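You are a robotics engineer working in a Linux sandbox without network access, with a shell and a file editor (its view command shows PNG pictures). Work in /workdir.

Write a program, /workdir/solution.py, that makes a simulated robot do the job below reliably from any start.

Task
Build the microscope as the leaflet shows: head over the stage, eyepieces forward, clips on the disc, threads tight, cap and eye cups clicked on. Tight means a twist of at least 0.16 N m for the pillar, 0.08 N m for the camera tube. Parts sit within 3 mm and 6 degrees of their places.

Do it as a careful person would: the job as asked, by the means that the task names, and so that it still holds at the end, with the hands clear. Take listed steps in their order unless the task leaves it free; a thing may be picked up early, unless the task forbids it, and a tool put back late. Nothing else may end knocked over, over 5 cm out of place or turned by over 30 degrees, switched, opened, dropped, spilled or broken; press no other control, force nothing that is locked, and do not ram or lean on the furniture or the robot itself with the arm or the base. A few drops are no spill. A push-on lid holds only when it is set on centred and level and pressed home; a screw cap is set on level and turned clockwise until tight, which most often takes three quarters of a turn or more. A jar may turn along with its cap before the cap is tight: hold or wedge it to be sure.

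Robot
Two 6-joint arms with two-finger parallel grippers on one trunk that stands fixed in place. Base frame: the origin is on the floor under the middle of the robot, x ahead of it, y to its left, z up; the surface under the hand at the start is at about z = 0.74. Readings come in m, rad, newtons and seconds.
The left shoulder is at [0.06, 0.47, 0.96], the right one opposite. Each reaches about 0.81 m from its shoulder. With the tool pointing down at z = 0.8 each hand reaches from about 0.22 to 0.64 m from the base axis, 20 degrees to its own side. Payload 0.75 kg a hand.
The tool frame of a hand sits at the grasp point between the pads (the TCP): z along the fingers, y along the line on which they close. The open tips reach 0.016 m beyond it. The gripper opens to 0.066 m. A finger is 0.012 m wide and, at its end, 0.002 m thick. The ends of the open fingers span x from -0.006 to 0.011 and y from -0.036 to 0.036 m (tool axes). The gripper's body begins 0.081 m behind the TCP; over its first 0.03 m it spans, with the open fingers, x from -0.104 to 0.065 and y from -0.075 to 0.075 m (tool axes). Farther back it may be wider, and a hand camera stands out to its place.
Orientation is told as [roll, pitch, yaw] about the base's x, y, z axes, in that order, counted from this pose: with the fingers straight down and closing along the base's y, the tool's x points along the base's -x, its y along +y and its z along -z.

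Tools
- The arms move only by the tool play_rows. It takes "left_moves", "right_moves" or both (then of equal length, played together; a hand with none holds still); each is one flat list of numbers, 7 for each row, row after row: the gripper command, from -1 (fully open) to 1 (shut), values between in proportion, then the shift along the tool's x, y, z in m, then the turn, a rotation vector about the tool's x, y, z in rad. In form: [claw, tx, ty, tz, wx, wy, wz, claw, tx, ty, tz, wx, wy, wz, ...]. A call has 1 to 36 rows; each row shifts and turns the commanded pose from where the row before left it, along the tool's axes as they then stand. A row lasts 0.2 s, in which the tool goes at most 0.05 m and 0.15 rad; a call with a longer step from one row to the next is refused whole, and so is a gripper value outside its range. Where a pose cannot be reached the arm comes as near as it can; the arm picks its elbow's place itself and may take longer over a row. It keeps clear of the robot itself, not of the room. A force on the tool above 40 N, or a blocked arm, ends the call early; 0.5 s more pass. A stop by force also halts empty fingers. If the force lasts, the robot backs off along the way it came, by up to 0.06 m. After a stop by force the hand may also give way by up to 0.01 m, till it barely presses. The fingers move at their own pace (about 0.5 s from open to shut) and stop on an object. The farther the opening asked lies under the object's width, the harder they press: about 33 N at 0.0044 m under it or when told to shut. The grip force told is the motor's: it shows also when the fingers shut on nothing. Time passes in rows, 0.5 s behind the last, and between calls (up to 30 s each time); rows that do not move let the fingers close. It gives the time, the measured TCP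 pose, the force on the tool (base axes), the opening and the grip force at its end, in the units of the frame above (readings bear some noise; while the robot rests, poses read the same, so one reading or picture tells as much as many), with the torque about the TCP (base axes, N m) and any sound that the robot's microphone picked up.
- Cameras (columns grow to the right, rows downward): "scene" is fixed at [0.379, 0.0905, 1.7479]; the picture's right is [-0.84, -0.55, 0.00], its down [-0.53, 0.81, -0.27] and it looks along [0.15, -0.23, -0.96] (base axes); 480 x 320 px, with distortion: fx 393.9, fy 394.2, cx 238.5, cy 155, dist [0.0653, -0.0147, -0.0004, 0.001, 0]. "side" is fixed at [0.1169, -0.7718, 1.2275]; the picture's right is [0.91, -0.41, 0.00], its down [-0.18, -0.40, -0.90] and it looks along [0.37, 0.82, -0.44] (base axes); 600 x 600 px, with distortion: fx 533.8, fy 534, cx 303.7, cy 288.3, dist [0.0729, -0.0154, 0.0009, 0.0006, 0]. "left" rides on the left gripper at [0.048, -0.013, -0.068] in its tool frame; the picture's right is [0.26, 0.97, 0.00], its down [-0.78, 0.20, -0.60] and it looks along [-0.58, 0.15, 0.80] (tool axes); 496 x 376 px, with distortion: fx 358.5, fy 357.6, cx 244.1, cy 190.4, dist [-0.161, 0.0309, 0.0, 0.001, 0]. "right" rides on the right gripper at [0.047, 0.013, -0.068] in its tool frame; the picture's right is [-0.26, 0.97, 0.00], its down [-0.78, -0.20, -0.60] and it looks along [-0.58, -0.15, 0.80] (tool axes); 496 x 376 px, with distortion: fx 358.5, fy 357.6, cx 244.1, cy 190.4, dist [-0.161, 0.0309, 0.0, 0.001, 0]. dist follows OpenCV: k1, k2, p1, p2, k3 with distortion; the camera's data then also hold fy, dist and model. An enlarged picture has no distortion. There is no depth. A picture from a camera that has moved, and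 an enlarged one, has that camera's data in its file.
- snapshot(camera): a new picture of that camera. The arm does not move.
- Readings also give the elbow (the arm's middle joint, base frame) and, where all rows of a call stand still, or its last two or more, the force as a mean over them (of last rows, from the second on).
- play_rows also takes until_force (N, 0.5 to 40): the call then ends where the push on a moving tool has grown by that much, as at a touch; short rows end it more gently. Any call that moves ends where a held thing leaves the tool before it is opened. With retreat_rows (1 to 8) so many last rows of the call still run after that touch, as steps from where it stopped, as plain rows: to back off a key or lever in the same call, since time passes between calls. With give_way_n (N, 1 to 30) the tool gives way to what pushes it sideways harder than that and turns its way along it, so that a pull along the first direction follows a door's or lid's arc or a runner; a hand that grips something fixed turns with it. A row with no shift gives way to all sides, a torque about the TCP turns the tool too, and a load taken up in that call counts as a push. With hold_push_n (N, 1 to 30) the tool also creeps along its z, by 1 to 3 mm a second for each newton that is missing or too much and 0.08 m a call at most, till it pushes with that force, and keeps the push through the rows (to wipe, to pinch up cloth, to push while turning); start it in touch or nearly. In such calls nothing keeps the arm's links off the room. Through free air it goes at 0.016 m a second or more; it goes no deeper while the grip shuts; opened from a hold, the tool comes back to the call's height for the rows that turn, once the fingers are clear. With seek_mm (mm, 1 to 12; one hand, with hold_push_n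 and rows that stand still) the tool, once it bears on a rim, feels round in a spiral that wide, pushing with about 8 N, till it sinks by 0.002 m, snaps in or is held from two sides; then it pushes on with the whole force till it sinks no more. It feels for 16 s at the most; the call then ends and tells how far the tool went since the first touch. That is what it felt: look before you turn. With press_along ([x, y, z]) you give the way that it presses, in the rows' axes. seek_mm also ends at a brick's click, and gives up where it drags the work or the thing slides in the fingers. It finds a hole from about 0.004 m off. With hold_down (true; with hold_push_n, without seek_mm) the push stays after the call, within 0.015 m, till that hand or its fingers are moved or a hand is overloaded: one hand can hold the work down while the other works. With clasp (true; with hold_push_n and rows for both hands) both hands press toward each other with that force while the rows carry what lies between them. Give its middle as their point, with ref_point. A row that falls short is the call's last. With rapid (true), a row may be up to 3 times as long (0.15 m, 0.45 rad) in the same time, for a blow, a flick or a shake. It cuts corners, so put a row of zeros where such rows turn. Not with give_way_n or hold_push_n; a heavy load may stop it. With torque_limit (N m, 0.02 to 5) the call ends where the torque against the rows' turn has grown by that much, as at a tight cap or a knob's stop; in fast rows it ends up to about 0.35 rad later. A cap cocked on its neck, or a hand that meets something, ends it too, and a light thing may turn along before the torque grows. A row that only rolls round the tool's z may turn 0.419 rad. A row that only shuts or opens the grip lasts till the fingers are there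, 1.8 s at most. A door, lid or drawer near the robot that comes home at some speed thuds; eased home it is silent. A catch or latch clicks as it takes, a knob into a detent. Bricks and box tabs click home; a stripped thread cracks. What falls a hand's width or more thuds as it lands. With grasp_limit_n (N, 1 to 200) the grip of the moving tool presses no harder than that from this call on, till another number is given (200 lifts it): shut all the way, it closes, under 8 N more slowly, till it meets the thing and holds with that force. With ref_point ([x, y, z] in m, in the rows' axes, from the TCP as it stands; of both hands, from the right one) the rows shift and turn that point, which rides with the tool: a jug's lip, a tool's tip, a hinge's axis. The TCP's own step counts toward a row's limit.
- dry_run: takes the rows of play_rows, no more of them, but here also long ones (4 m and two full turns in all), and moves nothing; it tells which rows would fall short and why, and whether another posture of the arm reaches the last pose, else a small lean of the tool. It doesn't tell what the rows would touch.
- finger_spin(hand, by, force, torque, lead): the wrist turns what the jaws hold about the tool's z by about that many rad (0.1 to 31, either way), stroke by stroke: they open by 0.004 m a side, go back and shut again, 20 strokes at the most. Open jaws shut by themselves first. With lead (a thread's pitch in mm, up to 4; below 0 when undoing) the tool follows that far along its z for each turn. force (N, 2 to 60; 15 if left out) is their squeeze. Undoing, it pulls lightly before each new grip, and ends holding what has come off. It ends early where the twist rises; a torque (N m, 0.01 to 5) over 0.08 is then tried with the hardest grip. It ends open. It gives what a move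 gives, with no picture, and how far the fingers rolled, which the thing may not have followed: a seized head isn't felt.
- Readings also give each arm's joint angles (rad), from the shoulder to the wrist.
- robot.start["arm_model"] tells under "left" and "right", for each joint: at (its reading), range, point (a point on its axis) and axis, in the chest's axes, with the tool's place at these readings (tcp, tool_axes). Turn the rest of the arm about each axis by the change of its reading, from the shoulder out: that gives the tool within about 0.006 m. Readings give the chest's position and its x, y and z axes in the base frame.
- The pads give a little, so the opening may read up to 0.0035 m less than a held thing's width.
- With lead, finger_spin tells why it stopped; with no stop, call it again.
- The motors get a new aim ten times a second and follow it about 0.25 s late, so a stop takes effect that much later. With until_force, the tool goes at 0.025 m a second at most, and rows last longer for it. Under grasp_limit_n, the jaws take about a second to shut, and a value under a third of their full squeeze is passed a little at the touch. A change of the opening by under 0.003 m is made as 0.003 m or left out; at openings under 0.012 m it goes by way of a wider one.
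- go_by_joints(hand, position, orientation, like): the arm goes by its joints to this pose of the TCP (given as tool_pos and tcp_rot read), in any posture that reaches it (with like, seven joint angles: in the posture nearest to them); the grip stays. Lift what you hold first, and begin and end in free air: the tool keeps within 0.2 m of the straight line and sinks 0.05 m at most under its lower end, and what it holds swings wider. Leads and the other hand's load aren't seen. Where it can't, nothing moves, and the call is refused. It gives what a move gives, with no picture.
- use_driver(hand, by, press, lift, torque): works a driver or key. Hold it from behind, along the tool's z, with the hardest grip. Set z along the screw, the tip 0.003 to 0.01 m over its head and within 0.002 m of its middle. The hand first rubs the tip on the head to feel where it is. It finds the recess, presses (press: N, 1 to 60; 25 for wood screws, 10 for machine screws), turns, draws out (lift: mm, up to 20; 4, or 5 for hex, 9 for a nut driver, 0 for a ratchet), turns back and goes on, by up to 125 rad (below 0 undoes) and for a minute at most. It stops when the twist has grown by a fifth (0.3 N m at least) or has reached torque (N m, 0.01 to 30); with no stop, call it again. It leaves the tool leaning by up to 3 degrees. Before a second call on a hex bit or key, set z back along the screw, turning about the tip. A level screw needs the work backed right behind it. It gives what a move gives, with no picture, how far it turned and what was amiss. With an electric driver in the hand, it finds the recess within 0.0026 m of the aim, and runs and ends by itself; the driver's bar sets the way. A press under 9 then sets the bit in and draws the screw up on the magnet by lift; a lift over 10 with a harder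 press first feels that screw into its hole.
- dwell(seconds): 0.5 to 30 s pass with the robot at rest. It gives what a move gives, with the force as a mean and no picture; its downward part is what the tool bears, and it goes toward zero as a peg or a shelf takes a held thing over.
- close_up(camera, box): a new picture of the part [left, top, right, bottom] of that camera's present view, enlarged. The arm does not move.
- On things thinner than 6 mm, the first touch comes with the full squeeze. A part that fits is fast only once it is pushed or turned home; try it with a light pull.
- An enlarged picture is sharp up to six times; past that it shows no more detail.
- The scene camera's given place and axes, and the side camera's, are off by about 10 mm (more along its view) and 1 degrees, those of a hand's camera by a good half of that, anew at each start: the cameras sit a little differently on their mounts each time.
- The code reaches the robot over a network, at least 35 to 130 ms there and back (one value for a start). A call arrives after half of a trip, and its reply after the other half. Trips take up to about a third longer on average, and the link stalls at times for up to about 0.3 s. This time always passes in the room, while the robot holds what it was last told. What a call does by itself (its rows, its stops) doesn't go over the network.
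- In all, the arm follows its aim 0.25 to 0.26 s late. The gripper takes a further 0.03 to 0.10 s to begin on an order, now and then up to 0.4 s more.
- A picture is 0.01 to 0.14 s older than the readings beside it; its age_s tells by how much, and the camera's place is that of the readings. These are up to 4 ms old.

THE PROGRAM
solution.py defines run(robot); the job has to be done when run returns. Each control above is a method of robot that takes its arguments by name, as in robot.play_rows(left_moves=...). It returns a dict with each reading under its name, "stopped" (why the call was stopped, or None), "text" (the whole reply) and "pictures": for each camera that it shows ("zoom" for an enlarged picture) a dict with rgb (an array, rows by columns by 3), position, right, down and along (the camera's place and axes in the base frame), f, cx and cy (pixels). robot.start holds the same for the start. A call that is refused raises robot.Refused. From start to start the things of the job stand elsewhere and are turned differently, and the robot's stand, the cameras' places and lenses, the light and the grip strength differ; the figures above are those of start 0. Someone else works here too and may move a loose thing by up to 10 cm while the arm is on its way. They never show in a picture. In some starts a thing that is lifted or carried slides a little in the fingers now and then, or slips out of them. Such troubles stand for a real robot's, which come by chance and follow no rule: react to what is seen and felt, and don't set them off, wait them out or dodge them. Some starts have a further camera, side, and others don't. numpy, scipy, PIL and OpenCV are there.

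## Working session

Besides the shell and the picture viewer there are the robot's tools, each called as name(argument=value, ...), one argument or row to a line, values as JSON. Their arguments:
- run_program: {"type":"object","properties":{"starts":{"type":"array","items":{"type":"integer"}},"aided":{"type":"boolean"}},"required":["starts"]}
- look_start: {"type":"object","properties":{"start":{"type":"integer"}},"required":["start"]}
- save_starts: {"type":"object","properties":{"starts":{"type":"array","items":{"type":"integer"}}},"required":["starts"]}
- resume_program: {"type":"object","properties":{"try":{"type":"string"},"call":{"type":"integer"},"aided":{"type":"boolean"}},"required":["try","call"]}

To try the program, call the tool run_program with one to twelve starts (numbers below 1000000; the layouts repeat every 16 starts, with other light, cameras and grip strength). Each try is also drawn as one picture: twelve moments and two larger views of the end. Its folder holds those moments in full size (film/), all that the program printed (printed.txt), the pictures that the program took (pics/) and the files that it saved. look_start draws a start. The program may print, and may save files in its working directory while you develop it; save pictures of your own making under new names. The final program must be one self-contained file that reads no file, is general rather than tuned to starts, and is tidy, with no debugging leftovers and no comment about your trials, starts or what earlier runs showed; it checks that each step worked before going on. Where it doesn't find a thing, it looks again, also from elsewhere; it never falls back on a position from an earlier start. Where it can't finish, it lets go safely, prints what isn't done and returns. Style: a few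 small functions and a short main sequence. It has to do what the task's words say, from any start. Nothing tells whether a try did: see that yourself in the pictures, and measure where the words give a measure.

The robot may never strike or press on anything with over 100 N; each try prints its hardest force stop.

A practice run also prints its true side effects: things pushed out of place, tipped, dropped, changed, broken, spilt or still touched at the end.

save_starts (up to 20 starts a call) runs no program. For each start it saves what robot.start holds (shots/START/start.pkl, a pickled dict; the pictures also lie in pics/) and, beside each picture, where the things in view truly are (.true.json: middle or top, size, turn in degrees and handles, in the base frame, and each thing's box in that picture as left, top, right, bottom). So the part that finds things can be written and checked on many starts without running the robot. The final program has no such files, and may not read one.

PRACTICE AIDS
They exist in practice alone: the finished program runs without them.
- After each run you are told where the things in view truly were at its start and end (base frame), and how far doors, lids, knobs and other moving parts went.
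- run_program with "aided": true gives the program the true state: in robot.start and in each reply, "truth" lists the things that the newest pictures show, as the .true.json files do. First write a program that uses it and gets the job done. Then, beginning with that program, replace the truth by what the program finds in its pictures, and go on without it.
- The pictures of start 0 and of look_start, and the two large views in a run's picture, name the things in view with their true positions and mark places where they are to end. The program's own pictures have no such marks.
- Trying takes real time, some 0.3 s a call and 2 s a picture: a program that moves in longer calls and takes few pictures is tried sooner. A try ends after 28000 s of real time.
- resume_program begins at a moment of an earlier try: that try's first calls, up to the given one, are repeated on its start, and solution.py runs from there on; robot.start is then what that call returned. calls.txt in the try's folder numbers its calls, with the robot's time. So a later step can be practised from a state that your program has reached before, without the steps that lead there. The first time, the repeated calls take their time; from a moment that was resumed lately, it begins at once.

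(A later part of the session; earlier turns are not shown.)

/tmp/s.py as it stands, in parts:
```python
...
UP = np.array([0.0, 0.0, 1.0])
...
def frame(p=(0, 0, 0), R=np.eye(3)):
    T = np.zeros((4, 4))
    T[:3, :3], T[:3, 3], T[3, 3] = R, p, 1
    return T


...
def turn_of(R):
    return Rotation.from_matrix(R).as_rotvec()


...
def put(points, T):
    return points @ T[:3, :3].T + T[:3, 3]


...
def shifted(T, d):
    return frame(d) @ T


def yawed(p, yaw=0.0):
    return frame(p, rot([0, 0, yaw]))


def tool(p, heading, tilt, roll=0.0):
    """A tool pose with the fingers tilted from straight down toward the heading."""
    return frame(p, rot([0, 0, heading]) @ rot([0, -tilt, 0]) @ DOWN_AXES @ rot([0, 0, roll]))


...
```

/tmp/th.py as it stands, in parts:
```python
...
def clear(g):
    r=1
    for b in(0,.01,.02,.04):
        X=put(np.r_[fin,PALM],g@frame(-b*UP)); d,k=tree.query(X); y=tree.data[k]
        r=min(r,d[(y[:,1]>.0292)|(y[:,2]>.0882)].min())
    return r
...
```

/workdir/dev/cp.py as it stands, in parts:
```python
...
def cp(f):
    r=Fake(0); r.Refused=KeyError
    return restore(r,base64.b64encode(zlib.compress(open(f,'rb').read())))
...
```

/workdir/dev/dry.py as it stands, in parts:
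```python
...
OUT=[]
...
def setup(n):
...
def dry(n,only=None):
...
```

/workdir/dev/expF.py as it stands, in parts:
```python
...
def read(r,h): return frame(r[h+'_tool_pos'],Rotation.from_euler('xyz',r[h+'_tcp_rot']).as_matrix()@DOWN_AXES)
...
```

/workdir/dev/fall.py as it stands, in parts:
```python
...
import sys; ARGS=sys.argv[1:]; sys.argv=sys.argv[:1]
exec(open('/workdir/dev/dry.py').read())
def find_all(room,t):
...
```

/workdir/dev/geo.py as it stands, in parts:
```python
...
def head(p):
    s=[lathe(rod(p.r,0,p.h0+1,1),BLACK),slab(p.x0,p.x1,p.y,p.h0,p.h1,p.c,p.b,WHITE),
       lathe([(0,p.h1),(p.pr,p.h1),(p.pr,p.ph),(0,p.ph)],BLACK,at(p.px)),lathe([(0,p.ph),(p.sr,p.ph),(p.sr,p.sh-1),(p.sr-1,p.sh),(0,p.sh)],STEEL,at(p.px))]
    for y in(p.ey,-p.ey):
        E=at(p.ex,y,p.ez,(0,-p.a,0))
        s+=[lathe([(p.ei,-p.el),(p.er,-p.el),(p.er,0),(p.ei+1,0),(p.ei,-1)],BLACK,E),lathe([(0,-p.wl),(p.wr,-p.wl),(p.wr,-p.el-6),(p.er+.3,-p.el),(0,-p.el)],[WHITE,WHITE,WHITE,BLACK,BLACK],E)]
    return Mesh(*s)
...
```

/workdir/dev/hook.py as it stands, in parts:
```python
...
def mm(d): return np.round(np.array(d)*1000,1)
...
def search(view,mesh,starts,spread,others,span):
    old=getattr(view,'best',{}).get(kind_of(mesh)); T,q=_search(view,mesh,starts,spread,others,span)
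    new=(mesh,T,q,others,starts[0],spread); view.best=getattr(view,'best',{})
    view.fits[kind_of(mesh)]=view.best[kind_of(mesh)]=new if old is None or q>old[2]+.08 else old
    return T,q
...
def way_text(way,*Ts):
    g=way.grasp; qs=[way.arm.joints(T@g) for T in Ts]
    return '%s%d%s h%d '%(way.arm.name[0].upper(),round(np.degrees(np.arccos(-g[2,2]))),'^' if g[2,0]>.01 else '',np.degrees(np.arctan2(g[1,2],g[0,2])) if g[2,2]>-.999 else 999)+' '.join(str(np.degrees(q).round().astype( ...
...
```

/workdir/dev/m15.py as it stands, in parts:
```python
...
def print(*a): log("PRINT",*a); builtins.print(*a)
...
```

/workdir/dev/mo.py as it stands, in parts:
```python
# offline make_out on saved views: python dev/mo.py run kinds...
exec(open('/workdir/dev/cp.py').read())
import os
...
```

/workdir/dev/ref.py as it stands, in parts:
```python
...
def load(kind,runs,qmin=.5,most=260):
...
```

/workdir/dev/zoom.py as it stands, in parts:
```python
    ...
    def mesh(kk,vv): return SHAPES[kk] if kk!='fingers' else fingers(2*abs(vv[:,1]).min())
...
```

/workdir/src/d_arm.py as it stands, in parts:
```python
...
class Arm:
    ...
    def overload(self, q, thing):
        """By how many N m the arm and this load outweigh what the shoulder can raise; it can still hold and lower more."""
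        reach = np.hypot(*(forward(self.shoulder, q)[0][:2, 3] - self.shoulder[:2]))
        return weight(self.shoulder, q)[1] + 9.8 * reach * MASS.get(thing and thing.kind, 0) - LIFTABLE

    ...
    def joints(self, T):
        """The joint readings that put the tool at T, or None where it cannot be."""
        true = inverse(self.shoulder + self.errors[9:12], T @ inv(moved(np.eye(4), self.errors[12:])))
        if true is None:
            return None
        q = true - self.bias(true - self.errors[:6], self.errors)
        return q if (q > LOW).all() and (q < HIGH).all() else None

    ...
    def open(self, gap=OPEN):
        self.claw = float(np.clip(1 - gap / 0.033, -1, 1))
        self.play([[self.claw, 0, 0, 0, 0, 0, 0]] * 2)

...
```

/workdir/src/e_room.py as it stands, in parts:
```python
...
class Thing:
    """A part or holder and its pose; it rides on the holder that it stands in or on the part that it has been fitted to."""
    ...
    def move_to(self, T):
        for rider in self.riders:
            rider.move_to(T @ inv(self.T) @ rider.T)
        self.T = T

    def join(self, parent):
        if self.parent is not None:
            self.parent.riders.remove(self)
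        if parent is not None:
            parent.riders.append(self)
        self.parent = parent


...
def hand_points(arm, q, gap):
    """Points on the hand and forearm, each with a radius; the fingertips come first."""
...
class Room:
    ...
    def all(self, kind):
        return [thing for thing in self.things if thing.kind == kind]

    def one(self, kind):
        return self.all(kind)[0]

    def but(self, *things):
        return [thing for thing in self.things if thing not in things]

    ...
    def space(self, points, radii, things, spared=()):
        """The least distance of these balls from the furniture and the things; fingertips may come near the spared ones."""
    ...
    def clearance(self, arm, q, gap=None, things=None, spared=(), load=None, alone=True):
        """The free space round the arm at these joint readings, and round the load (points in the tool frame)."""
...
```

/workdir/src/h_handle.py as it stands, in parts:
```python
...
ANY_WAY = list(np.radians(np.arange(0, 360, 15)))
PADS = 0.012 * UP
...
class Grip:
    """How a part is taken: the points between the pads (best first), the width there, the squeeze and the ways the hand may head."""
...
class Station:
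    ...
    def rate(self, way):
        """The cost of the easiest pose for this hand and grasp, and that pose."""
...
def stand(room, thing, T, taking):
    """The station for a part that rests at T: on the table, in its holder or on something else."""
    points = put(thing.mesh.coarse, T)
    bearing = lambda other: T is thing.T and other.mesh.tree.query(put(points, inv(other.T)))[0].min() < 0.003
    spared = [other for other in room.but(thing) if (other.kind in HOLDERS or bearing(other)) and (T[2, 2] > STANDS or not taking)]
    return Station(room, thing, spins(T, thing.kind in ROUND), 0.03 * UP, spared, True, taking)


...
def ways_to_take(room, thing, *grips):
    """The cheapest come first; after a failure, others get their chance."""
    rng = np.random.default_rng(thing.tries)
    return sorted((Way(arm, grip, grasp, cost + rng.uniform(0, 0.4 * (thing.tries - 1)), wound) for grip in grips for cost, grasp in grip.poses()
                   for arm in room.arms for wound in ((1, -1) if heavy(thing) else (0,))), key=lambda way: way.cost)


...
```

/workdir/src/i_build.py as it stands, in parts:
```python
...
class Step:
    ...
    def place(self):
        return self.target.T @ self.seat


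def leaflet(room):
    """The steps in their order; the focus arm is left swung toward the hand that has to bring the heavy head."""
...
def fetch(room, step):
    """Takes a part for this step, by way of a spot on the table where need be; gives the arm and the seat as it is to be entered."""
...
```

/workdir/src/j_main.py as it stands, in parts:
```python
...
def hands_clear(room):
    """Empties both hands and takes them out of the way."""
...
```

```bash
cd /workdir; python - <<'P'
import pickle,glob,numpy as np,re
for r in sorted(glob.glob('runs/05[0-3]*')):
    last={}; out=[]
    log=open(r+'/log.txt').read() if glob.glob(r+'/log.txt') else ''
    for f in sorted(glob.glob(r+'/o*.pkl')):
        d=pickle.load(open(f,'rb')); call=int(f[-8:-4])
        for t in d['truth'] or []:
            n=t['name']
            if n in('microscope head','focus arm','stage disc','stop collar','pillar cap','camera tube','eyepiece rest','pillar','microscope camera','microscope base'):
                c=np.array(t['centre'])
                k={'microscope head':'head','focus arm':'arm','stage disc':'disc','stop collar':'collar','pillar cap':'cap','camera tube':'tube','microscope camera':'camera'}.get(n,n)
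                m=re.search(r'\[(\d+) \d+s\] plan '+k,log); first=int(m.group(1)) if m else 9999
                if n in last and np.linalg.norm(c-last[n])>.015 and (call<=first or abs(c[2]-last[n][2])<.002 and np.linalg.norm(c-last[n])<.105): out.append('%s@%d(plan %d) %s->%s'%(k,call,first,(last[n][:2]*1000).astype(int),(c[:2]*1000).astype(int)))
                last[n]=c
    print(r[5:],out)
P
```

```text
050_start0 []
051_start32 ['head@701(plan 701) [575 101]->[523 113]', 'arm@858(plan 535) [559 -78]->[558 -59]']
051_start33 ['arm@840(plan 521) [ 536 -104]->[536 -85]']
051_start34 ['tube@940(plan 9999) [321 -28]->[303 -70]']
051_start35 ['arm@891(plan 602) [523 -85]->[524 -66]']
051_start36 []
051_start37 ['arm@873(plan 567) [572 -97]->[569 -79]']
051_start38 ['arm@933(plan 619) [554 -55]->[552 -35]']
051_start39 []
051_start40 ['disc@303(plan 86) [283 117]->[275  34]']
051_start41 ['arm@258(plan 9999) [ 511 -233]->[ 533 -180]']
051_start42 ['arm@950(plan 906) [ 542 -221]->[ 552 -205]']
051_start43 []
052_start44 ['cap@116(plan 9999) [ 245 -138]->[293  -7]', 'tube@269(plan 9999) [ 414 -266]->[ 364 -210]', 'pillar@344(plan 9999) [640  67]->[581  15]', 'camera@430(plan 9999) [ 681 -211]->[ 641 -211]']
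052_start45 ['collar@100(plan 111) [261 -69]->[307 -38]', 'disc@246(plan 252) [239  54]->[275  18]', 'cap@403(plan 9999) [ 248 -126]->[ 206 -200]', 'pillar@589(plan 9999) [631  97]->[688  40]', 'tube@699(plan 705) [ 351 -167]->[ 382 -142]', 'camera@778(plan 9999) [ 664 -142]->[ 571 -163]']
052_start46 ['disc@190(plan 198) [273 109]->[294  88]', 'collar@347(plan 353) [262 -69]->[277 -58]', 'pillar@426(plan 434) [662  99]->[613  18]', 'tube@513(plan 519) [ 432 -226]->[ 427 -143]']
052_start47 ['tube@116(plan 122) [ 335 -177]->[ 364 -153]', 'pillar@197(plan 9999) [712  61]->[634 120]', 'collar@272(plan 278) [260 -70]->[293 -30]', 'camera@464(plan 9999) [ 676 -135]->[626 -90]']
053_start48 ['arm@873(plan 555) [558 -80]->[558 -61]']
053_start49 ['arm@603(plan 590) [ 556 -230]->[ 486 -229]', 'arm@888(plan 590) [541 -95]->[540 -76]']
053_start50 ['head@79(plan 9999) [603 208]->[655 196]']
053_start51 ['arm@880(plan 530) [523 -84]->[524 -66]']
053_start52 ['head@189(plan 636) [523 112]->[494 121]', 'arm@803(plan 516) [528 -71]->[526 -54]']
053_start53 ['arm@58(plan 597) [ 562 -223]->[ 510 -235]', 'arm@917(plan 597) [ 568 -103]->[566 -84]']
053_start54 ['arm@954(plan 558) [554 -53]->[552 -34]']
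053_start55 ['disc@96(plan 85) [271 138]->[322 106]', 'arm@909(plan 571) [ 501 -103]->[499 -84]']
```

```bash
cd /workdir; cat > dev/moves.py <<'P'
# dry Monte Carlo of parts moved by the other worker: python dev/moves.py seed n kinds
import sys; ARGS=sys.argv[1:]; sys.argv=sys.argv[:1]
exec(open('/workdir/dev/dry.py').read())
rng=np.random.default_rng(int(ARGS[0])); kinds=ARGS[2:]
for i in range(int(ARGS[1])):
    n=int(rng.integers(16)); kind=kinds[i%len(kinds)]; room=setup(n); t0=time.time(); t=room.one(kind); T0=t.T
    for k in range(999):
        a=rng.uniform(0,6.3); d=rng.uniform(.04,.09)*np.array([np.cos(a),np.sin(a),0])
        if i==0 and k==0 and kind=='head': n=2; room=setup(n); t=room.one(kind); T0=t.T; d=np.array([.052,-.012,0])
        T=shifted(T0,d)@yawed((0,0,0),rng.uniform(-.2,.2)*(i>0)); P=put(t.mesh.coarse,T)
        if np.hypot(*(T[:2,3]-[.06,.47*np.sign(T[1,3])]))<np.hypot(*(T0[:2,3]-[.06,.47*np.sign(T0[1,3])]))-.02 and rng.random()<.7: continue
        if P[:,0].max()<.77 and P[:,0].min()>.21 and P[:,1].min()>room.right_edge-.05 and P[P[:,2]<.76,1].max()<room.left_edge+.02 and min(cdist(P[:,:2],put(o.mesh.coarse,o.T)[:,:2]).min() for o in room.but(t))>(.012 if i else 0): break
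    t.T=T
    for step in leaflet(room):
        u=next(u for u in room.all(step.kind) if not u.fitted)
        if step.kind==kind: break
        u.move_to(step.place()); u.join(step.target)
        if step.kind=='head': room.one('arm').move_to(room.one('pillar').T@frame((0,0,.099)))
    OUT.append('%d %s %s->%s y%.0f'%(n,kind,mm(T0[:2,3]).round(),mm(T[:2,3]).round(),np.degrees(turn_of(T[:3,:3])[2]))); step.thing=t
    for k in range(2):
        try: hands_clear(room); t.tries+=1; fetch(room,step); OUT.append('OK'); break
        except Trouble as e: OUT.append('!!'+str(e)[:28])
    builtins.print(' '.join(OUT),'%.0fs'%(time.time()-t0),flush=True); OUT.clear()
P
(timeout 500 python dev/moves.py 1 30 head > /tmp/a.txt 2>&1 &); timeout 500 python dev/moves.py 2 24 arm > /tmp/b.txt 2>&1; sleep 5; cat /tmp/a.txt /tmp/b.txt | cut -c1-200
```

```text
2 head [614. 211.]->[666. 199.] y13 raise2.30 haul110/t34(1) L25(2.4)[ov 0.1 1.1]@17,72 OK 2s
8 head [553. 113.]->[593. 158.] y-3 L20^>[ov 1.7 -0.4]@17,72 raise1.57 haul80/t19(0) R25(2.3)[ov -0.8 1.1]@17,72 OK 5s
8 head [553. 113.]->[502.  98.] y-4 L15>[ov 0.8 -0.4]@12,70 raise0.75 haul40/t14(23) R25(2.3)[ov -0.8 1.1]@17,72 OK 5s
4 head [534. 111.]->[489. 106.] y-0 L20>[ov 0.3 0.9]@12,70 haul20/t19(25) lean14 raise0.90 R20(1.0)[ov -1.7 0.2]@12,70 OK 6s
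5 head [470.  84.]->[507.  64.] y19 L20^>[ov 1.6 -0.4]@17,72 raise1.49 haul70/t19(24) R20(1.8)[ov -0.7 0.7]@12,70 OK 5s
9 head [592. 111.]->[551. 121.] y2 L15>[ov 1.4 -0.8]@12,70 raise1.34 haul70/t15(16) R25(2.4)[ov -0.0 1.1]@17,72 OK 5s
13 arm [ 576. -202.]->[ 552. -125.] y15 R45^(1.4) OK 1s
4 arm [ 586. -194.]->[ 550. -222.] y3 R40^(1.6)[ov -2.0 0.0] OK 1s
6 arm [ 604. -248.]->[ 592. -209.] y8 R25^> R50^(2.1)[ov -0.9 0.5] OK 2s
1 arm [ 612. -230.]->[ 645. -202.] y11 R40^(1.5) OK 1s
5 arm [ 617. -233.]->[ 553. -204.] y1 R45(1.7)[ov -1.8 0.3] OK 1s
7 arm [ 590. -238.]->[ 642. -241.] y-1 R40^(1.2) OK 1s
9 arm [ 567. -236.]->[ 572. -193.] y-11 R50^(2.6)[ov -1.2 0.7] OK 1s
6 arm [ 604. -248.]->[ 576. -214.] y-8 R25^> R50^(2.1)[ov -0.9 0.5] OK 2s
8 arm [ 585. -206.]->[ 571. -166.] y19 R25^> R50^(2.5)[ov -0.9 0.7] OK 2s
0 arm [ 617. -223.]->[ 660. -238.] y-4 R50^(1.6)[ov -0.2 0.2] OK 1s
0 arm [ 617. -223.]->[ 596. -184.] y3 R45^(1.9)[ov -0.9 0.3] OK 1s
7 arm [ 590. -238.]->[ 624. -202.] y3 R40^(1.2) OK 1s
6 arm [ 604. -248.]->[ 572. -171.] y-7 R30^> R50^(2.1)[ov -0.9 0.5] OK 2s
11 arm [ 574. -230.]->[ 572. -182.] y14 R50f(1.9)[ov -1.5 0.6] OK 1s
12 arm [ 586. -235.]->[ 629. -263.] y-13 R40^(1.3) OK 1s
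3 arm [ 589. -230.]->[ 624. -269.] y-0 R40^(1.4) OK 1s
15 arm [ 567. -245.]->[ 620. -227.] y3 R45^(1.4) OK 1s
6 arm [ 604. -248.]->[ 601. -194.] y-1 R45^(3.0)[ov -0.8 0.7] OK 1s
6 arm [ 604. -248.]->[ 567. -210.] y-11 R25^> R50^(2.1)[ov -0.9 0.5] OK 2s
3 arm [ 589. -230.]->[ 510. -206.] y-17 R40^(1.4) OK 1s
11 arm [ 574. -230.]->[ 633. -216.] y10 R50(1.9)[ov -0.7 0.6] OK 1s
15 arm [ 567. -245.]->[ 621. -272.] y-3 R45^(1.4) OK 1s
13 arm [ 576. -202.]->[ 641. -230.] y25 R35(2.2)[ov -0.3 0.2] OK 1s
7 arm [ 590. -238.]->[ 662. -217.] y3 R40^(1.2)[ov 0.1 -0.6] OK 1s
```

```bash
cd /workdir; cat /tmp/a.txt | cut -c1-210; ls runs/053_start50/cp_*
```

```text
2 head [614. 211.]->[666. 199.] y13 raise2.30 haul110/t34(1) L25(2.4)[ov 0.1 1.1]@17,72 OK 2s
8 head [553. 113.]->[593. 158.] y-3 L20^>[ov 1.7 -0.4]@17,72 raise1.57 haul80/t19(0) R25(2.3)[ov -0.8 1.1]@17,72 OK 5s
8 head [553. 113.]->[502.  98.] y-4 L15>[ov 0.8 -0.4]@12,70 raise0.75 haul40/t14(23) R25(2.3)[ov -0.8 1.1]@17,72 OK 5s
4 head [534. 111.]->[489. 106.] y-0 L20>[ov 0.3 0.9]@12,70 haul20/t19(25) lean14 raise0.90 R20(1.0)[ov -1.7 0.2]@12,70 OK 6s
5 head [470.  84.]->[507.  64.] y19 L20^>[ov 1.6 -0.4]@17,72 raise1.49 haul70/t19(24) R20(1.8)[ov -0.7 0.7]@12,70 OK 5s
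9 head [592. 111.]->[551. 121.] y2 L15>[ov 1.4 -0.8]@12,70 raise1.34 haul70/t15(16) R25(2.4)[ov -0.0 1.1]@17,72 OK 5s
3 head [548. 109.]->[586. 161.] y8 L20^>[ov 1.6 -2.4]@17,72 raise1.45 haul70/t19(0) R20(0.8)[ov 1.5 0.0]@12,70 raise1.44 haul90/t19(10) OK 7s
9 head [592. 111.]->[622. 161.] y-5 raise1.73 haul80/t29(0) L10>[ov 0.7 -0.3]@12,70 raise0.57 haul30/t10(2) R25(2.4)[ov -1.0 1.1]@17,72 OK 5s
0 head [586. 100.]->[612. 154.] y-14 L20>[ov 1.9 -0.0]@12,70 raise1.88 haul160/t20(25) R20(2.0)[ov -0.8 0.8]@12,70 OK 5s
11 head [575. 115.]->[538. 171.] y-7 L15>[ov 0.5 -0.5]@12,70 haul30/t14(0) R25(2.0)[ov -0.1 0.9]@17,72 OK 5s
1 head [530.  95.]->[528. 139.] y-36 L15>[ov 0.7 -0.5]@12,70 raise0.59 haul50/t14(23) R20(1.0)[ov -0.2 0.2]@12,70 OK 6s
3 head [548. 109.]->[626.  96.] y6 !!no hand can bring the head t !!no hand can bring the head t 7s
11 head [575. 115.]->[619. 164.] y7 raise1.81 haul90/t30(-0) L10>[ov 0.4 -0.4]@12,70 haul20/t10(2) R25(2.0)[ov -0.0 0.9]@17,72 OK 5s
12 head [473.  72.]->[532.  59.] y-12 L20>[ov 1.8 -0.0]@12,70 raise1.67 haul80/t19(23) R15(0.7)@12,70 OK 9s
10 head [585. 113.]->[530. 105.] y-2 L10^>[ov 1.5 -0.0]@12,70 raise1.38 haul70/t10(18) R25(2.6)[ov -0.9 1.2]@17,72 OK 5s
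13 head [512. 110.]->[472. 108.] y-2 L15>[ov 0.2 0.1]@12,70 haul10/t15(25) R20(1.1)[ov -1.2 0.2]@12,70 OK 7s
12 head [473.  72.]->[507.  49.] y-12 L15>[ov 1.7 0.0]@12,70 raise1.62 haul80/t14(25) R15(0.7)@12,70 OK 8s
4 head [534. 111.]->[580.  98.] y-3 raise1.77 haul80/t29(12) L20>[ov 0.2 0.9]@12,70 haul20/t19(17) raise0.91 R20(1.0)[ov -1.7 0.2]@12,70 OK 6s
11 head [575. 115.]->[622. 129.] y-7 raise2.14 haul120/t30(23) L15>[ov 0.3 -0.5]@12,70 haul20/t14(19) R25(2.0)[ov -0.1 0.9]@17,72 OK 4s
2 head [614. 211.]->[553. 196.] y23 L10>[ov 0.8 -3.6]@12,70 raise0.70 haul40/t9(12) L25(2.4)[ov -3.6 1.1]@17,72 OK 5s
3 head [548. 109.]->[594. 115.] y-4 raise1.78 haul90/t30(20) L15^>[ov 0.5 -2.6]@17,72 haul30/t15(22) R20(0.8)[ov 1.5 0.0]@12,70 raise1.46 haul90/t20(10) OK 7s
12 head [473.  72.]->[532. 110.] y-12 L15>[ov 1.2 0.0]@12,70 raise1.07 haul60/t15(17) R15(0.7)@12,70 OK 9s
10 head [585. 113.]->[553.  87.] y-2 L20>[ov 1.8 0.5]@12,70 raise1.68 haul80/t20(20) raise0.50 R25(2.6)[ov -0.7 1.2]@17,72 OK 5s
4 head [534. 111.]->[578. 117.] y-9 L20>[ov 1.8 0.9]@12,70 raise1.67 haul90/t20(17) lean15 raise0.91 R20(1.0)[ov -1.7 0.2]@12,70 OK 7s
6 head [575. 115.]->[615. 159.] y-4 L20>[ov 2.0 1.0]@12,70 raise1.90 haul90/t19(0) raise1.07 R25(2.2)[ov -1.9 1.0]@17,72 OK 5s
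6 head [575. 115.]->[623. 156.] y-9 raise1.78 haul80/t30(0) L20>[ov 0.3 1.0]@12,70 haul20/t19(2) raise1.07 R25(2.2)[ov -1.9 1.0]@17,72 OK 5s
10 head [585. 113.]->[555.  85.] y7 L20>[ov 1.9 0.5]@12,70 raise1.82 haul90/t19(16) raise0.49 R25(2.6)[ov -0.8 1.2]@17,72 OK 5s
10 head [585. 113.]->[507.  72.] y-1 L10^>[ov 1.6 -0.0]@12,70 raise1.48 haul70/t9(22) R25(2.6)[ov -0.9 1.2]@17,72 OK 5s
9 head [592. 111.]->[632. 128.] y-8 raise2.20 haul120/t34(23) L10>[ov 0.8 -0.3]@12,70 raise0.67 haul40/t10(22) R25(2.4)[ov -1.0 1.1]@17,72 OK 5s
0 head [586. 100.]->[644. 168.] y-14 raise2.05 haul100/t30(-0) L15>[ov 0.4 0.2]@12,70 haul20/t14(2) R20(2.0)[ov -0.9 0.8]@12,70 OK 5s
runs/053_start50/cp_calibration_of_the_left_arm.pkl
runs/053_start50/cp_calibration_of_the_right_arm.pkl
runs/053_start50/cp_focus_arm.pkl
runs/053_start50/cp_left_stage_clip.pkl
runs/053_start50/cp_pillar.pkl
runs/053_start50/cp_pillar_cap.pkl
runs/053_start50/cp_right_stage_clip.pkl
runs/053_start50/cp_stage_disc.pkl
runs/053_start50/cp_stop_collar.pkl
```

```bash
cd /workdir; cat dev/cp.py; cat > /tmp/t1.py <<'P'
import sys; sys.argv=sys.argv[:1]
exec(open('/workdir/dev/cp.py').read())
room=cp('runs/053_start50/cp_pillar_cap.pkl'); head=room.one('head')
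print(head.T[:3,3],room.left_edge)
for dx,dy in((0,0),(.02,0),(.04,-.02),(0,-.04)):
  T0=head.T; head.T=shifted(T0,[dx,dy,0]); start=stand(room,head,head.T,True)
  for name,g in dict(top=Grip([(19,0,75),(19,0,80),(22,0,83)],57.8,40,[0],range(20,70,5)),low=Grip([(0,0,13),(0,0,20),(0,0,28)],49.6,40,ANY_WAY,range(45,91,5),play=16)).items():
    t=time.time(); ws=[(w.cost+start.rate(w)[0],w) for w in ways_to_take(room,head,g) if w.wound==1]; ws=sorted([w for w in ws if w[0]<30],key=lambda w:w[0])
    print(dx,dy,name,len(ws),'%.1fs'%(time.time()-t))
    for c,w in ws[:3]: print('   %.1f'%c,way_text(w,head.T),mm(put(PADS,w.grasp)),'ov %.1f'%w.arm.overload(w.arm.joints(head.T@w.grasp),None))
  head.T=T0
P
python /tmp/t1.py
```

```text
# load a checkpoint offline: exec(open('dev/cp.py').read()); room=cp('runs/..../cp_x.pkl')
exec(open('/workdir/dev/cover.py').read().split("def setup")[0])
import builtins
print=builtins.print
def log(*a): builtins.print(*a)
def cp(f):
    r=Fake(0); r.Refused=KeyError
    return restore(r,base64.b64encode(zlib.compress(open(f,'rb').read())))
def views(r):
    out={}
    for d in records(glob.glob('/workdir/runs/%s*'%r)[0]+'/views.pkl'):
        T=d['T']; v=View(dict(position=T[:3,3],right=T[:3,0],down=T[:3,1],along=T[:3,2],f=d['f'],cx=d['c'][0],cy=d['c'][1],rgb=cv2.imdecode(d['rgb'],1))); v.saved=d['fits']; v.call=d['call']; out[d['id']]=v
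    return out
def others_of(f): return [(fingers(2*abs(v[:,1]).min()) if k=='fingers' else SHAPES[k],T) for k,T,v in f[2]]
def records(f):
    f=open(f,'rb')
    while True:
        try: d=pickle.load(f)
        except EOFError: return
        yield from d if isinstance(d,list) else [d]
def load_view(f):
    d=pickle.load(open(f[:-4]+'.pkl','rb')); T=d['T']
    return View(dict(position=T[:3,3],right=T[:3,0],down=T[:3,1],along=T[:3,2],f=d['f'],cx=d['c'][0],cy=d['c'][1],rgb=cv2.imread(f)[:,:,::-1].copy())),d
[0.66 0.22 0.74] 0.28238478946418644Traceback (most recent call last):
  File "/tmp/t1.py", line 8, in <module>
    t=time.time(); ws=[(w.cost+start.rate(w)[0],w) for w in ways_to_take(room,head,g) if w.wound==1]; ws=sorted([w for w in ws if w[0]<30],key=lambda w:w[0])
                                                            ~~~~~~~~~~~~^^^^^^^^^^^^^
  File "<string>", line 1297, in ways_to_take
  File "<string>", line 1297, in <genexpr>
  File "numpy/random/_generator.pyx", line 1098, in numpy.random._generator.Generator.uniform
  File "numpy/random/_common.pyx", line 635, in numpy.random._common.cont
  File "numpy/random/_common.pyx", line 433, in numpy.random._common.check_constraint
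ValueError: high - low < 0
```

```bash
cd /workdir; sed -i "s/^print(head.T/head.tries=1; print(head.T/" /tmp/t1.py; python /tmp/t1.py
```

```text
[0.66 0.22 0.74] 0.28238478946418644
0 0 top 0 0.3s
0 0 low 0 0.4s
0.02 0 top 0 0.2s
0.02 0 low 0 0.3s
0.04 -0.02 top 0 0.0s
0.04 -0.02 low 0 0.2s
0 -0.04 top 0 0.2s
0 -0.04 low 0 0.4s
```

```bash
cd /workdir; cat > /tmp/t2.py <<'P'
import sys; sys.argv=sys.argv[:1]
exec(open('/workdir/dev/cp.py').read())
room=cp('runs/053_start50/cp_pillar_cap.pkl'); head=room.one('head'); arm=room.arms[1]
def show(p,h,t,roll,gap):
    g=tool(np.array(p)/1000,np.radians(h),np.radians(t),roll)@frame(-PADS); qs=[arm.joints(head.T@g@frame(-b*UP)) for b in(0,.02,.04,.06)]+[arm.joints(shifted(head.T,.03*UP)@g)]
    if any(q is None for q in qs): print(p,h,t,roll>0,'unreach'); return
    it=[Thing('head',head.T)]
    print(p,h,t,int(roll>0),np.degrees(qs[0]).round(),'strain %.1f'%max(map(strain,qs)),'furn %.0f'%(1e3*min(room.space(*hand_points(arm,q,gap),[],it) for q in qs)),'self %.0f'%(1e3*min(room.clearance(arm,q,gap,it,it) for q in qs)),'all %.0f'%(1e3*min(room.clearance(arm,q,gap,room.but(head)) for q in qs)))
for t in (30,35,40,45,50,60):
  for p in ((19,0,75),(22,0,83)):
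    for r in (0,np.pi): show(p,0,t,r,.066)
for t in (55,65,75):
  for h in (0,-30,-45,-60):
    for r in (0,np.pi): show((0,0,28),h,t,r,.066)
P
python /tmp/t2.py
```

```text
(19, 0, 75) 0 30 False unreach
(19, 0, 75) 0 30 True unreach
(22, 0, 83) 0 30 False unreach
(22, 0, 83) 0 30 True unreach
(19, 0, 75) 0 35 0 [-30.  75.  24.  27.  57. -54.] strain 2.6 furn 44 self 1 all -5
(19, 0, 75) 0 35 1 [-30.  74.  26.  28.  57. 125.] strain 2.3 furn 45 self 1 all -8
(22, 0, 83) 0 35 0 [-29.  76.  22.  27.  59. -52.] strain inf furn 52 self 5 all -0
(22, 0, 83) 0 35 1 [-30.  75.  24.  28.  59. 126.] strain 2.9 furn 53 self 3 all -6
(19, 0, 75) 0 40 0 [-31.  72.  33.  35.  50. -61.] strain 1.4 furn 44 self 0 all -9
(19, 0, 75) 0 40 1 [-31.  71.  34.  36.  50. 117.] strain 1.4 furn 45 self 0 all -8
(22, 0, 83) 0 40 0 [-30.  72.  31.  34.  52. -60.] strain 1.5 furn 52 self 2 all -7
(22, 0, 83) 0 40 1 [-31.  71.  33.  35.  52. 119.] strain 1.5 furn 53 self 1 all -9
(19, 0, 75) 0 45 0 [-32.  70.  39.  44.  46. -70.] strain 1.0 furn 44 self 1 all -8
(19, 0, 75) 0 45 1 [-32.  70.  40.  45.  46. 108.] strain 1.1 furn 45 self 1 all -8
(22, 0, 83) 0 45 0 [-31.  70.  38.  43.  46. -69.] strain 1.1 furn 52 self 2 all -8
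(22, 0, 83) 0 45 1 [-32.  70.  39.  44.  47. 110.] strain 1.1 furn 53 self 0 all -8
(19, 0, 75) 0 50 0 [-32.  69.  44.  54.  42. -80.] strain 0.9 furn 44 self 0 all -10
(19, 0, 75) 0 50 1 [-33.  69.  45.  55.  43.  98.] strain 1.0 furn 45 self 0 all -9
(22, 0, 83) 0 50 0 [-32.  68.  43.  53.  43. -79.] strain 1.0 furn 52 self 1 all -9
(22, 0, 83) 0 50 1 [-33.  69.  44.  54.  44. 100.] strain 1.0 furn 53 self 1 all -9
(19, 0, 75) 0 60 0 [ -34.   69.   51.   76.   41. -102.] strain 0.9 furn 44 self 0 all -9
(19, 0, 75) 0 60 1 [-35.  69.  51.  76.  42.  78.] strain 0.9 furn 31 self 0 all -9
(22, 0, 83) 0 60 0 [ -34.   68.   50.   75.   41. -100.] strain 0.9 furn 49 self 1 all -9
(22, 0, 83) 0 60 1 [-34.  69.  50.  75.  42.  80.] strain 0.9 furn 39 self 0 all -10
(0, 0, 28) 0 55 0 [ -35.   71.   52.   73.   40. -102.] strain 0.9 furn 20 self -2 all -20
(0, 0, 28) 0 55 1 [-35.  72.  52.  73.  40.  77.] strain 0.9 furn -4 self -4 all -24
(0, 0, 28) -30 55 0 [ -26.   64.   68.  129.   10. -136.] strain inf furn 1 self -2 all 1
(0, 0, 28) -30 55 1 [-27.  64.  69. 130.  11.  43.] strain inf furn -20 self -20 all -20
(0, 0, 28) -45 55 0 [ -21.   64.   68. -124.   11.  130.] strain inf furn -5 self -5 all -5
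(0, 0, 28) -45 55 1 [ -21.   64.   69. -131.   11.  -43.] strain inf furn -29 self -29 all -29
(0, 0, 28) -60 55 0 [-16.  67.  62. -89.  25. 106.] strain 1.2 furn -5 self -5 all -5
(0, 0, 28) -60 55 1 [-16.  67.  64. -92.  24. -71.] strain 1.1 furn -29 self -29 all -29
(0, 0, 28) 0 65 0 [ -36.   73.   55.   92.   44. -121.] strain 1.0 furn 2 self 0 all -17
(0, 0, 28) 0 65 1 [-37.  74.  55.  92.  45.  59.] strain 0.8 furn -29 self -29 all -29
(0, 0, 28) -30 65 0 [ -27.   66.   73.  158.   24. -165.] strain 1.9 furn -6 self -6 all -6
(0, 0, 28) -30 65 1 [-27.  66.  73. 157.  25.  16.] strain 1.5 furn -32 self -32 all -32
(0, 0, 28) -45 65 0 [ -21.   66.   72. -155.   25.  160.] strain 1.8 furn -22 self -22 all -22
(0, 0, 28) -45 65 1 [ -21.   66.   73. -157.   25.  -17.] strain 1.5 furn -52 self -52 all -52
(0, 0, 28) -60 65 0 [ -15.   68.   66. -116.   32.  134.] strain 1.2 furn -23 self -23 all -23
(0, 0, 28) -60 65 1 [ -15.   69.   67. -119.   32.  -44.] strain 1.0 furn -54 self -54 all -54
(0, 0, 28) 0 75 0 [ -37.   77.   56.  106.   51. -133.] strain inf furn -17 self -17 all -17
(0, 0, 28) 0 75 1 [-38.  78.  55. 105.  52.  47.] strain inf furn -57 self -57 all -57
(0, 0, 28) -30 75 False unreach
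(0, 0, 28) -30 75 1 [-27.  70.  74. 163.  40.  10.] strain 1.2 furn -57 self -57 all -57
(0, 0, 28) -45 75 0 [ -20.   69.   74. -162.   39.  168.] strain inf furn -32 self -32 all -32
(0, 0, 28) -45 75 1 [ -21.   70.   74. -164.   40.  -11.] strain 1.2 furn -71 self -71 all -71
(0, 0, 28) -60 75 0 [ -14.   72.   67. -131.   43.  148.] strain 1.2 furn -37 self -37 all -37
(0, 0, 28) -60 75 1 [ -15.   73.   68. -132.   43.  -30.] strain 1.0 furn -82 self -82 all -82
```

```bash
cd /workdir; cp -r src src_bak_053; cat dev/ed.py; python - <<'P'
exec(open('dev/ed.py').read())
import inspect; print(inspect.signature(sub))
P
```

```text
def sub(p,a,b):
    s=open(p).read(); assert s.count(a)==1,(p,a,s.count(a)); open(p,'w').write(s.replace(a,b))
def between(p,a,b,new):
    s=open(p).read(); i=s.index(a); j=s.index(b,i) if b else len(s); open(p,'w').write(s[:i]+new+s[j:])
(p, a, b)
```

```bash
cd /workdir; python - <<'P'
import glob,re,collections
low=collections.defaultdict(list)
for f in sorted(glob.glob('runs/05[1-3]*/log.txt')):
    L=[l for l in open(f) if 'run_up off' not in l]
    for a,b,c in zip(L,L[1:],L[2:]):
        m=re.search(r'locate (\w+) v(\d+) q([\d.]+)',b)
        if m and ' feed ' in c and 'locate '+m.group(1) in a: low[m.group(1)].append((float(m.group(3)),f[9:16]+':'+m.group(2)))
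for k,v in low.items(): v.sort(); print(k,len(v),v[:6])
P
```

```text
disc 36 [(0.86, 'start34:27'), (0.87, 'start34:32'), (0.87, 'start34:37'), (0.88, 'start42:21'), (0.9, 'start37:21'), (0.9, 'start45:42')]
clip 52 [(0.38, 'start44:61'), (0.45, 'start44:66'), (0.47, 'start45:51'), (0.5, 'start49:28'), (0.56, 'start41:34'), (0.61, 'start43:27')]
pillar 59 [(0.44, 'start46:54'), (0.46, 'start41:45'), (0.47, 'start50:40'), (0.5, 'start35:40'), (0.52, 'start49:49'), (0.53, 'start32:40')]
collar 31 [(0.46, 'start41:67'), (0.51, 'start49:76'), (0.55, 'start45:28'), (0.64, 'start44:57'), (0.69, 'start41:71'), (0.72, 'start32:69')]
arm 21 [(0.62, 'start49:87'), (0.63, 'start36:71'), (0.65, 'start42:130'), (0.66, 'start34:102'), (0.66, 'start34:106'), (0.67, 'start32:76')]
cap 26 [(0.53, 'start47:111'), (0.57, 'start49:93'), (0.62, 'start42:136'), (0.66, 'start47:87'), (0.7, 'start47:82'), (0.7, 'start47:97')]
head 103 [(0.45, 'start33:112'), (0.47, 'start49:143'), (0.48, 'start54:119'), (0.5, 'start48:139'), (0.5, 'start49:119'), (0.5, 'start49:99')]
tube 19 [(0.59, 'start49:113'), (0.62, 'start46:58'), (0.64, 'start46:63'), (0.69, 'start47:21'), (0.7, 'start35:103'), (0.71, 'start45:103')]
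camera 14 [(0.7, 'start49:146'), (0.75, 'start52:144'), (0.76, 'start33:138'), (0.77, 'start37:141'), (0.78, 'start51:141'), (0.78, 'start54:162')]
eyepiece 25 [(0.38, 'start37:161'), (0.43, 'start53:161'), (0.44, 'start49:160'), (0.48, 'start51:155'), (0.49, 'start45:32'), (0.52, 'start52:161')]
cup 32 [(0.01, 'start48:172'), (0.34, 'start49:185'), (0.35, 'start49:193'), (0.37, 'start49:177'), (0.44, 'start49:170'), (0.54, 'start47:119')]
```

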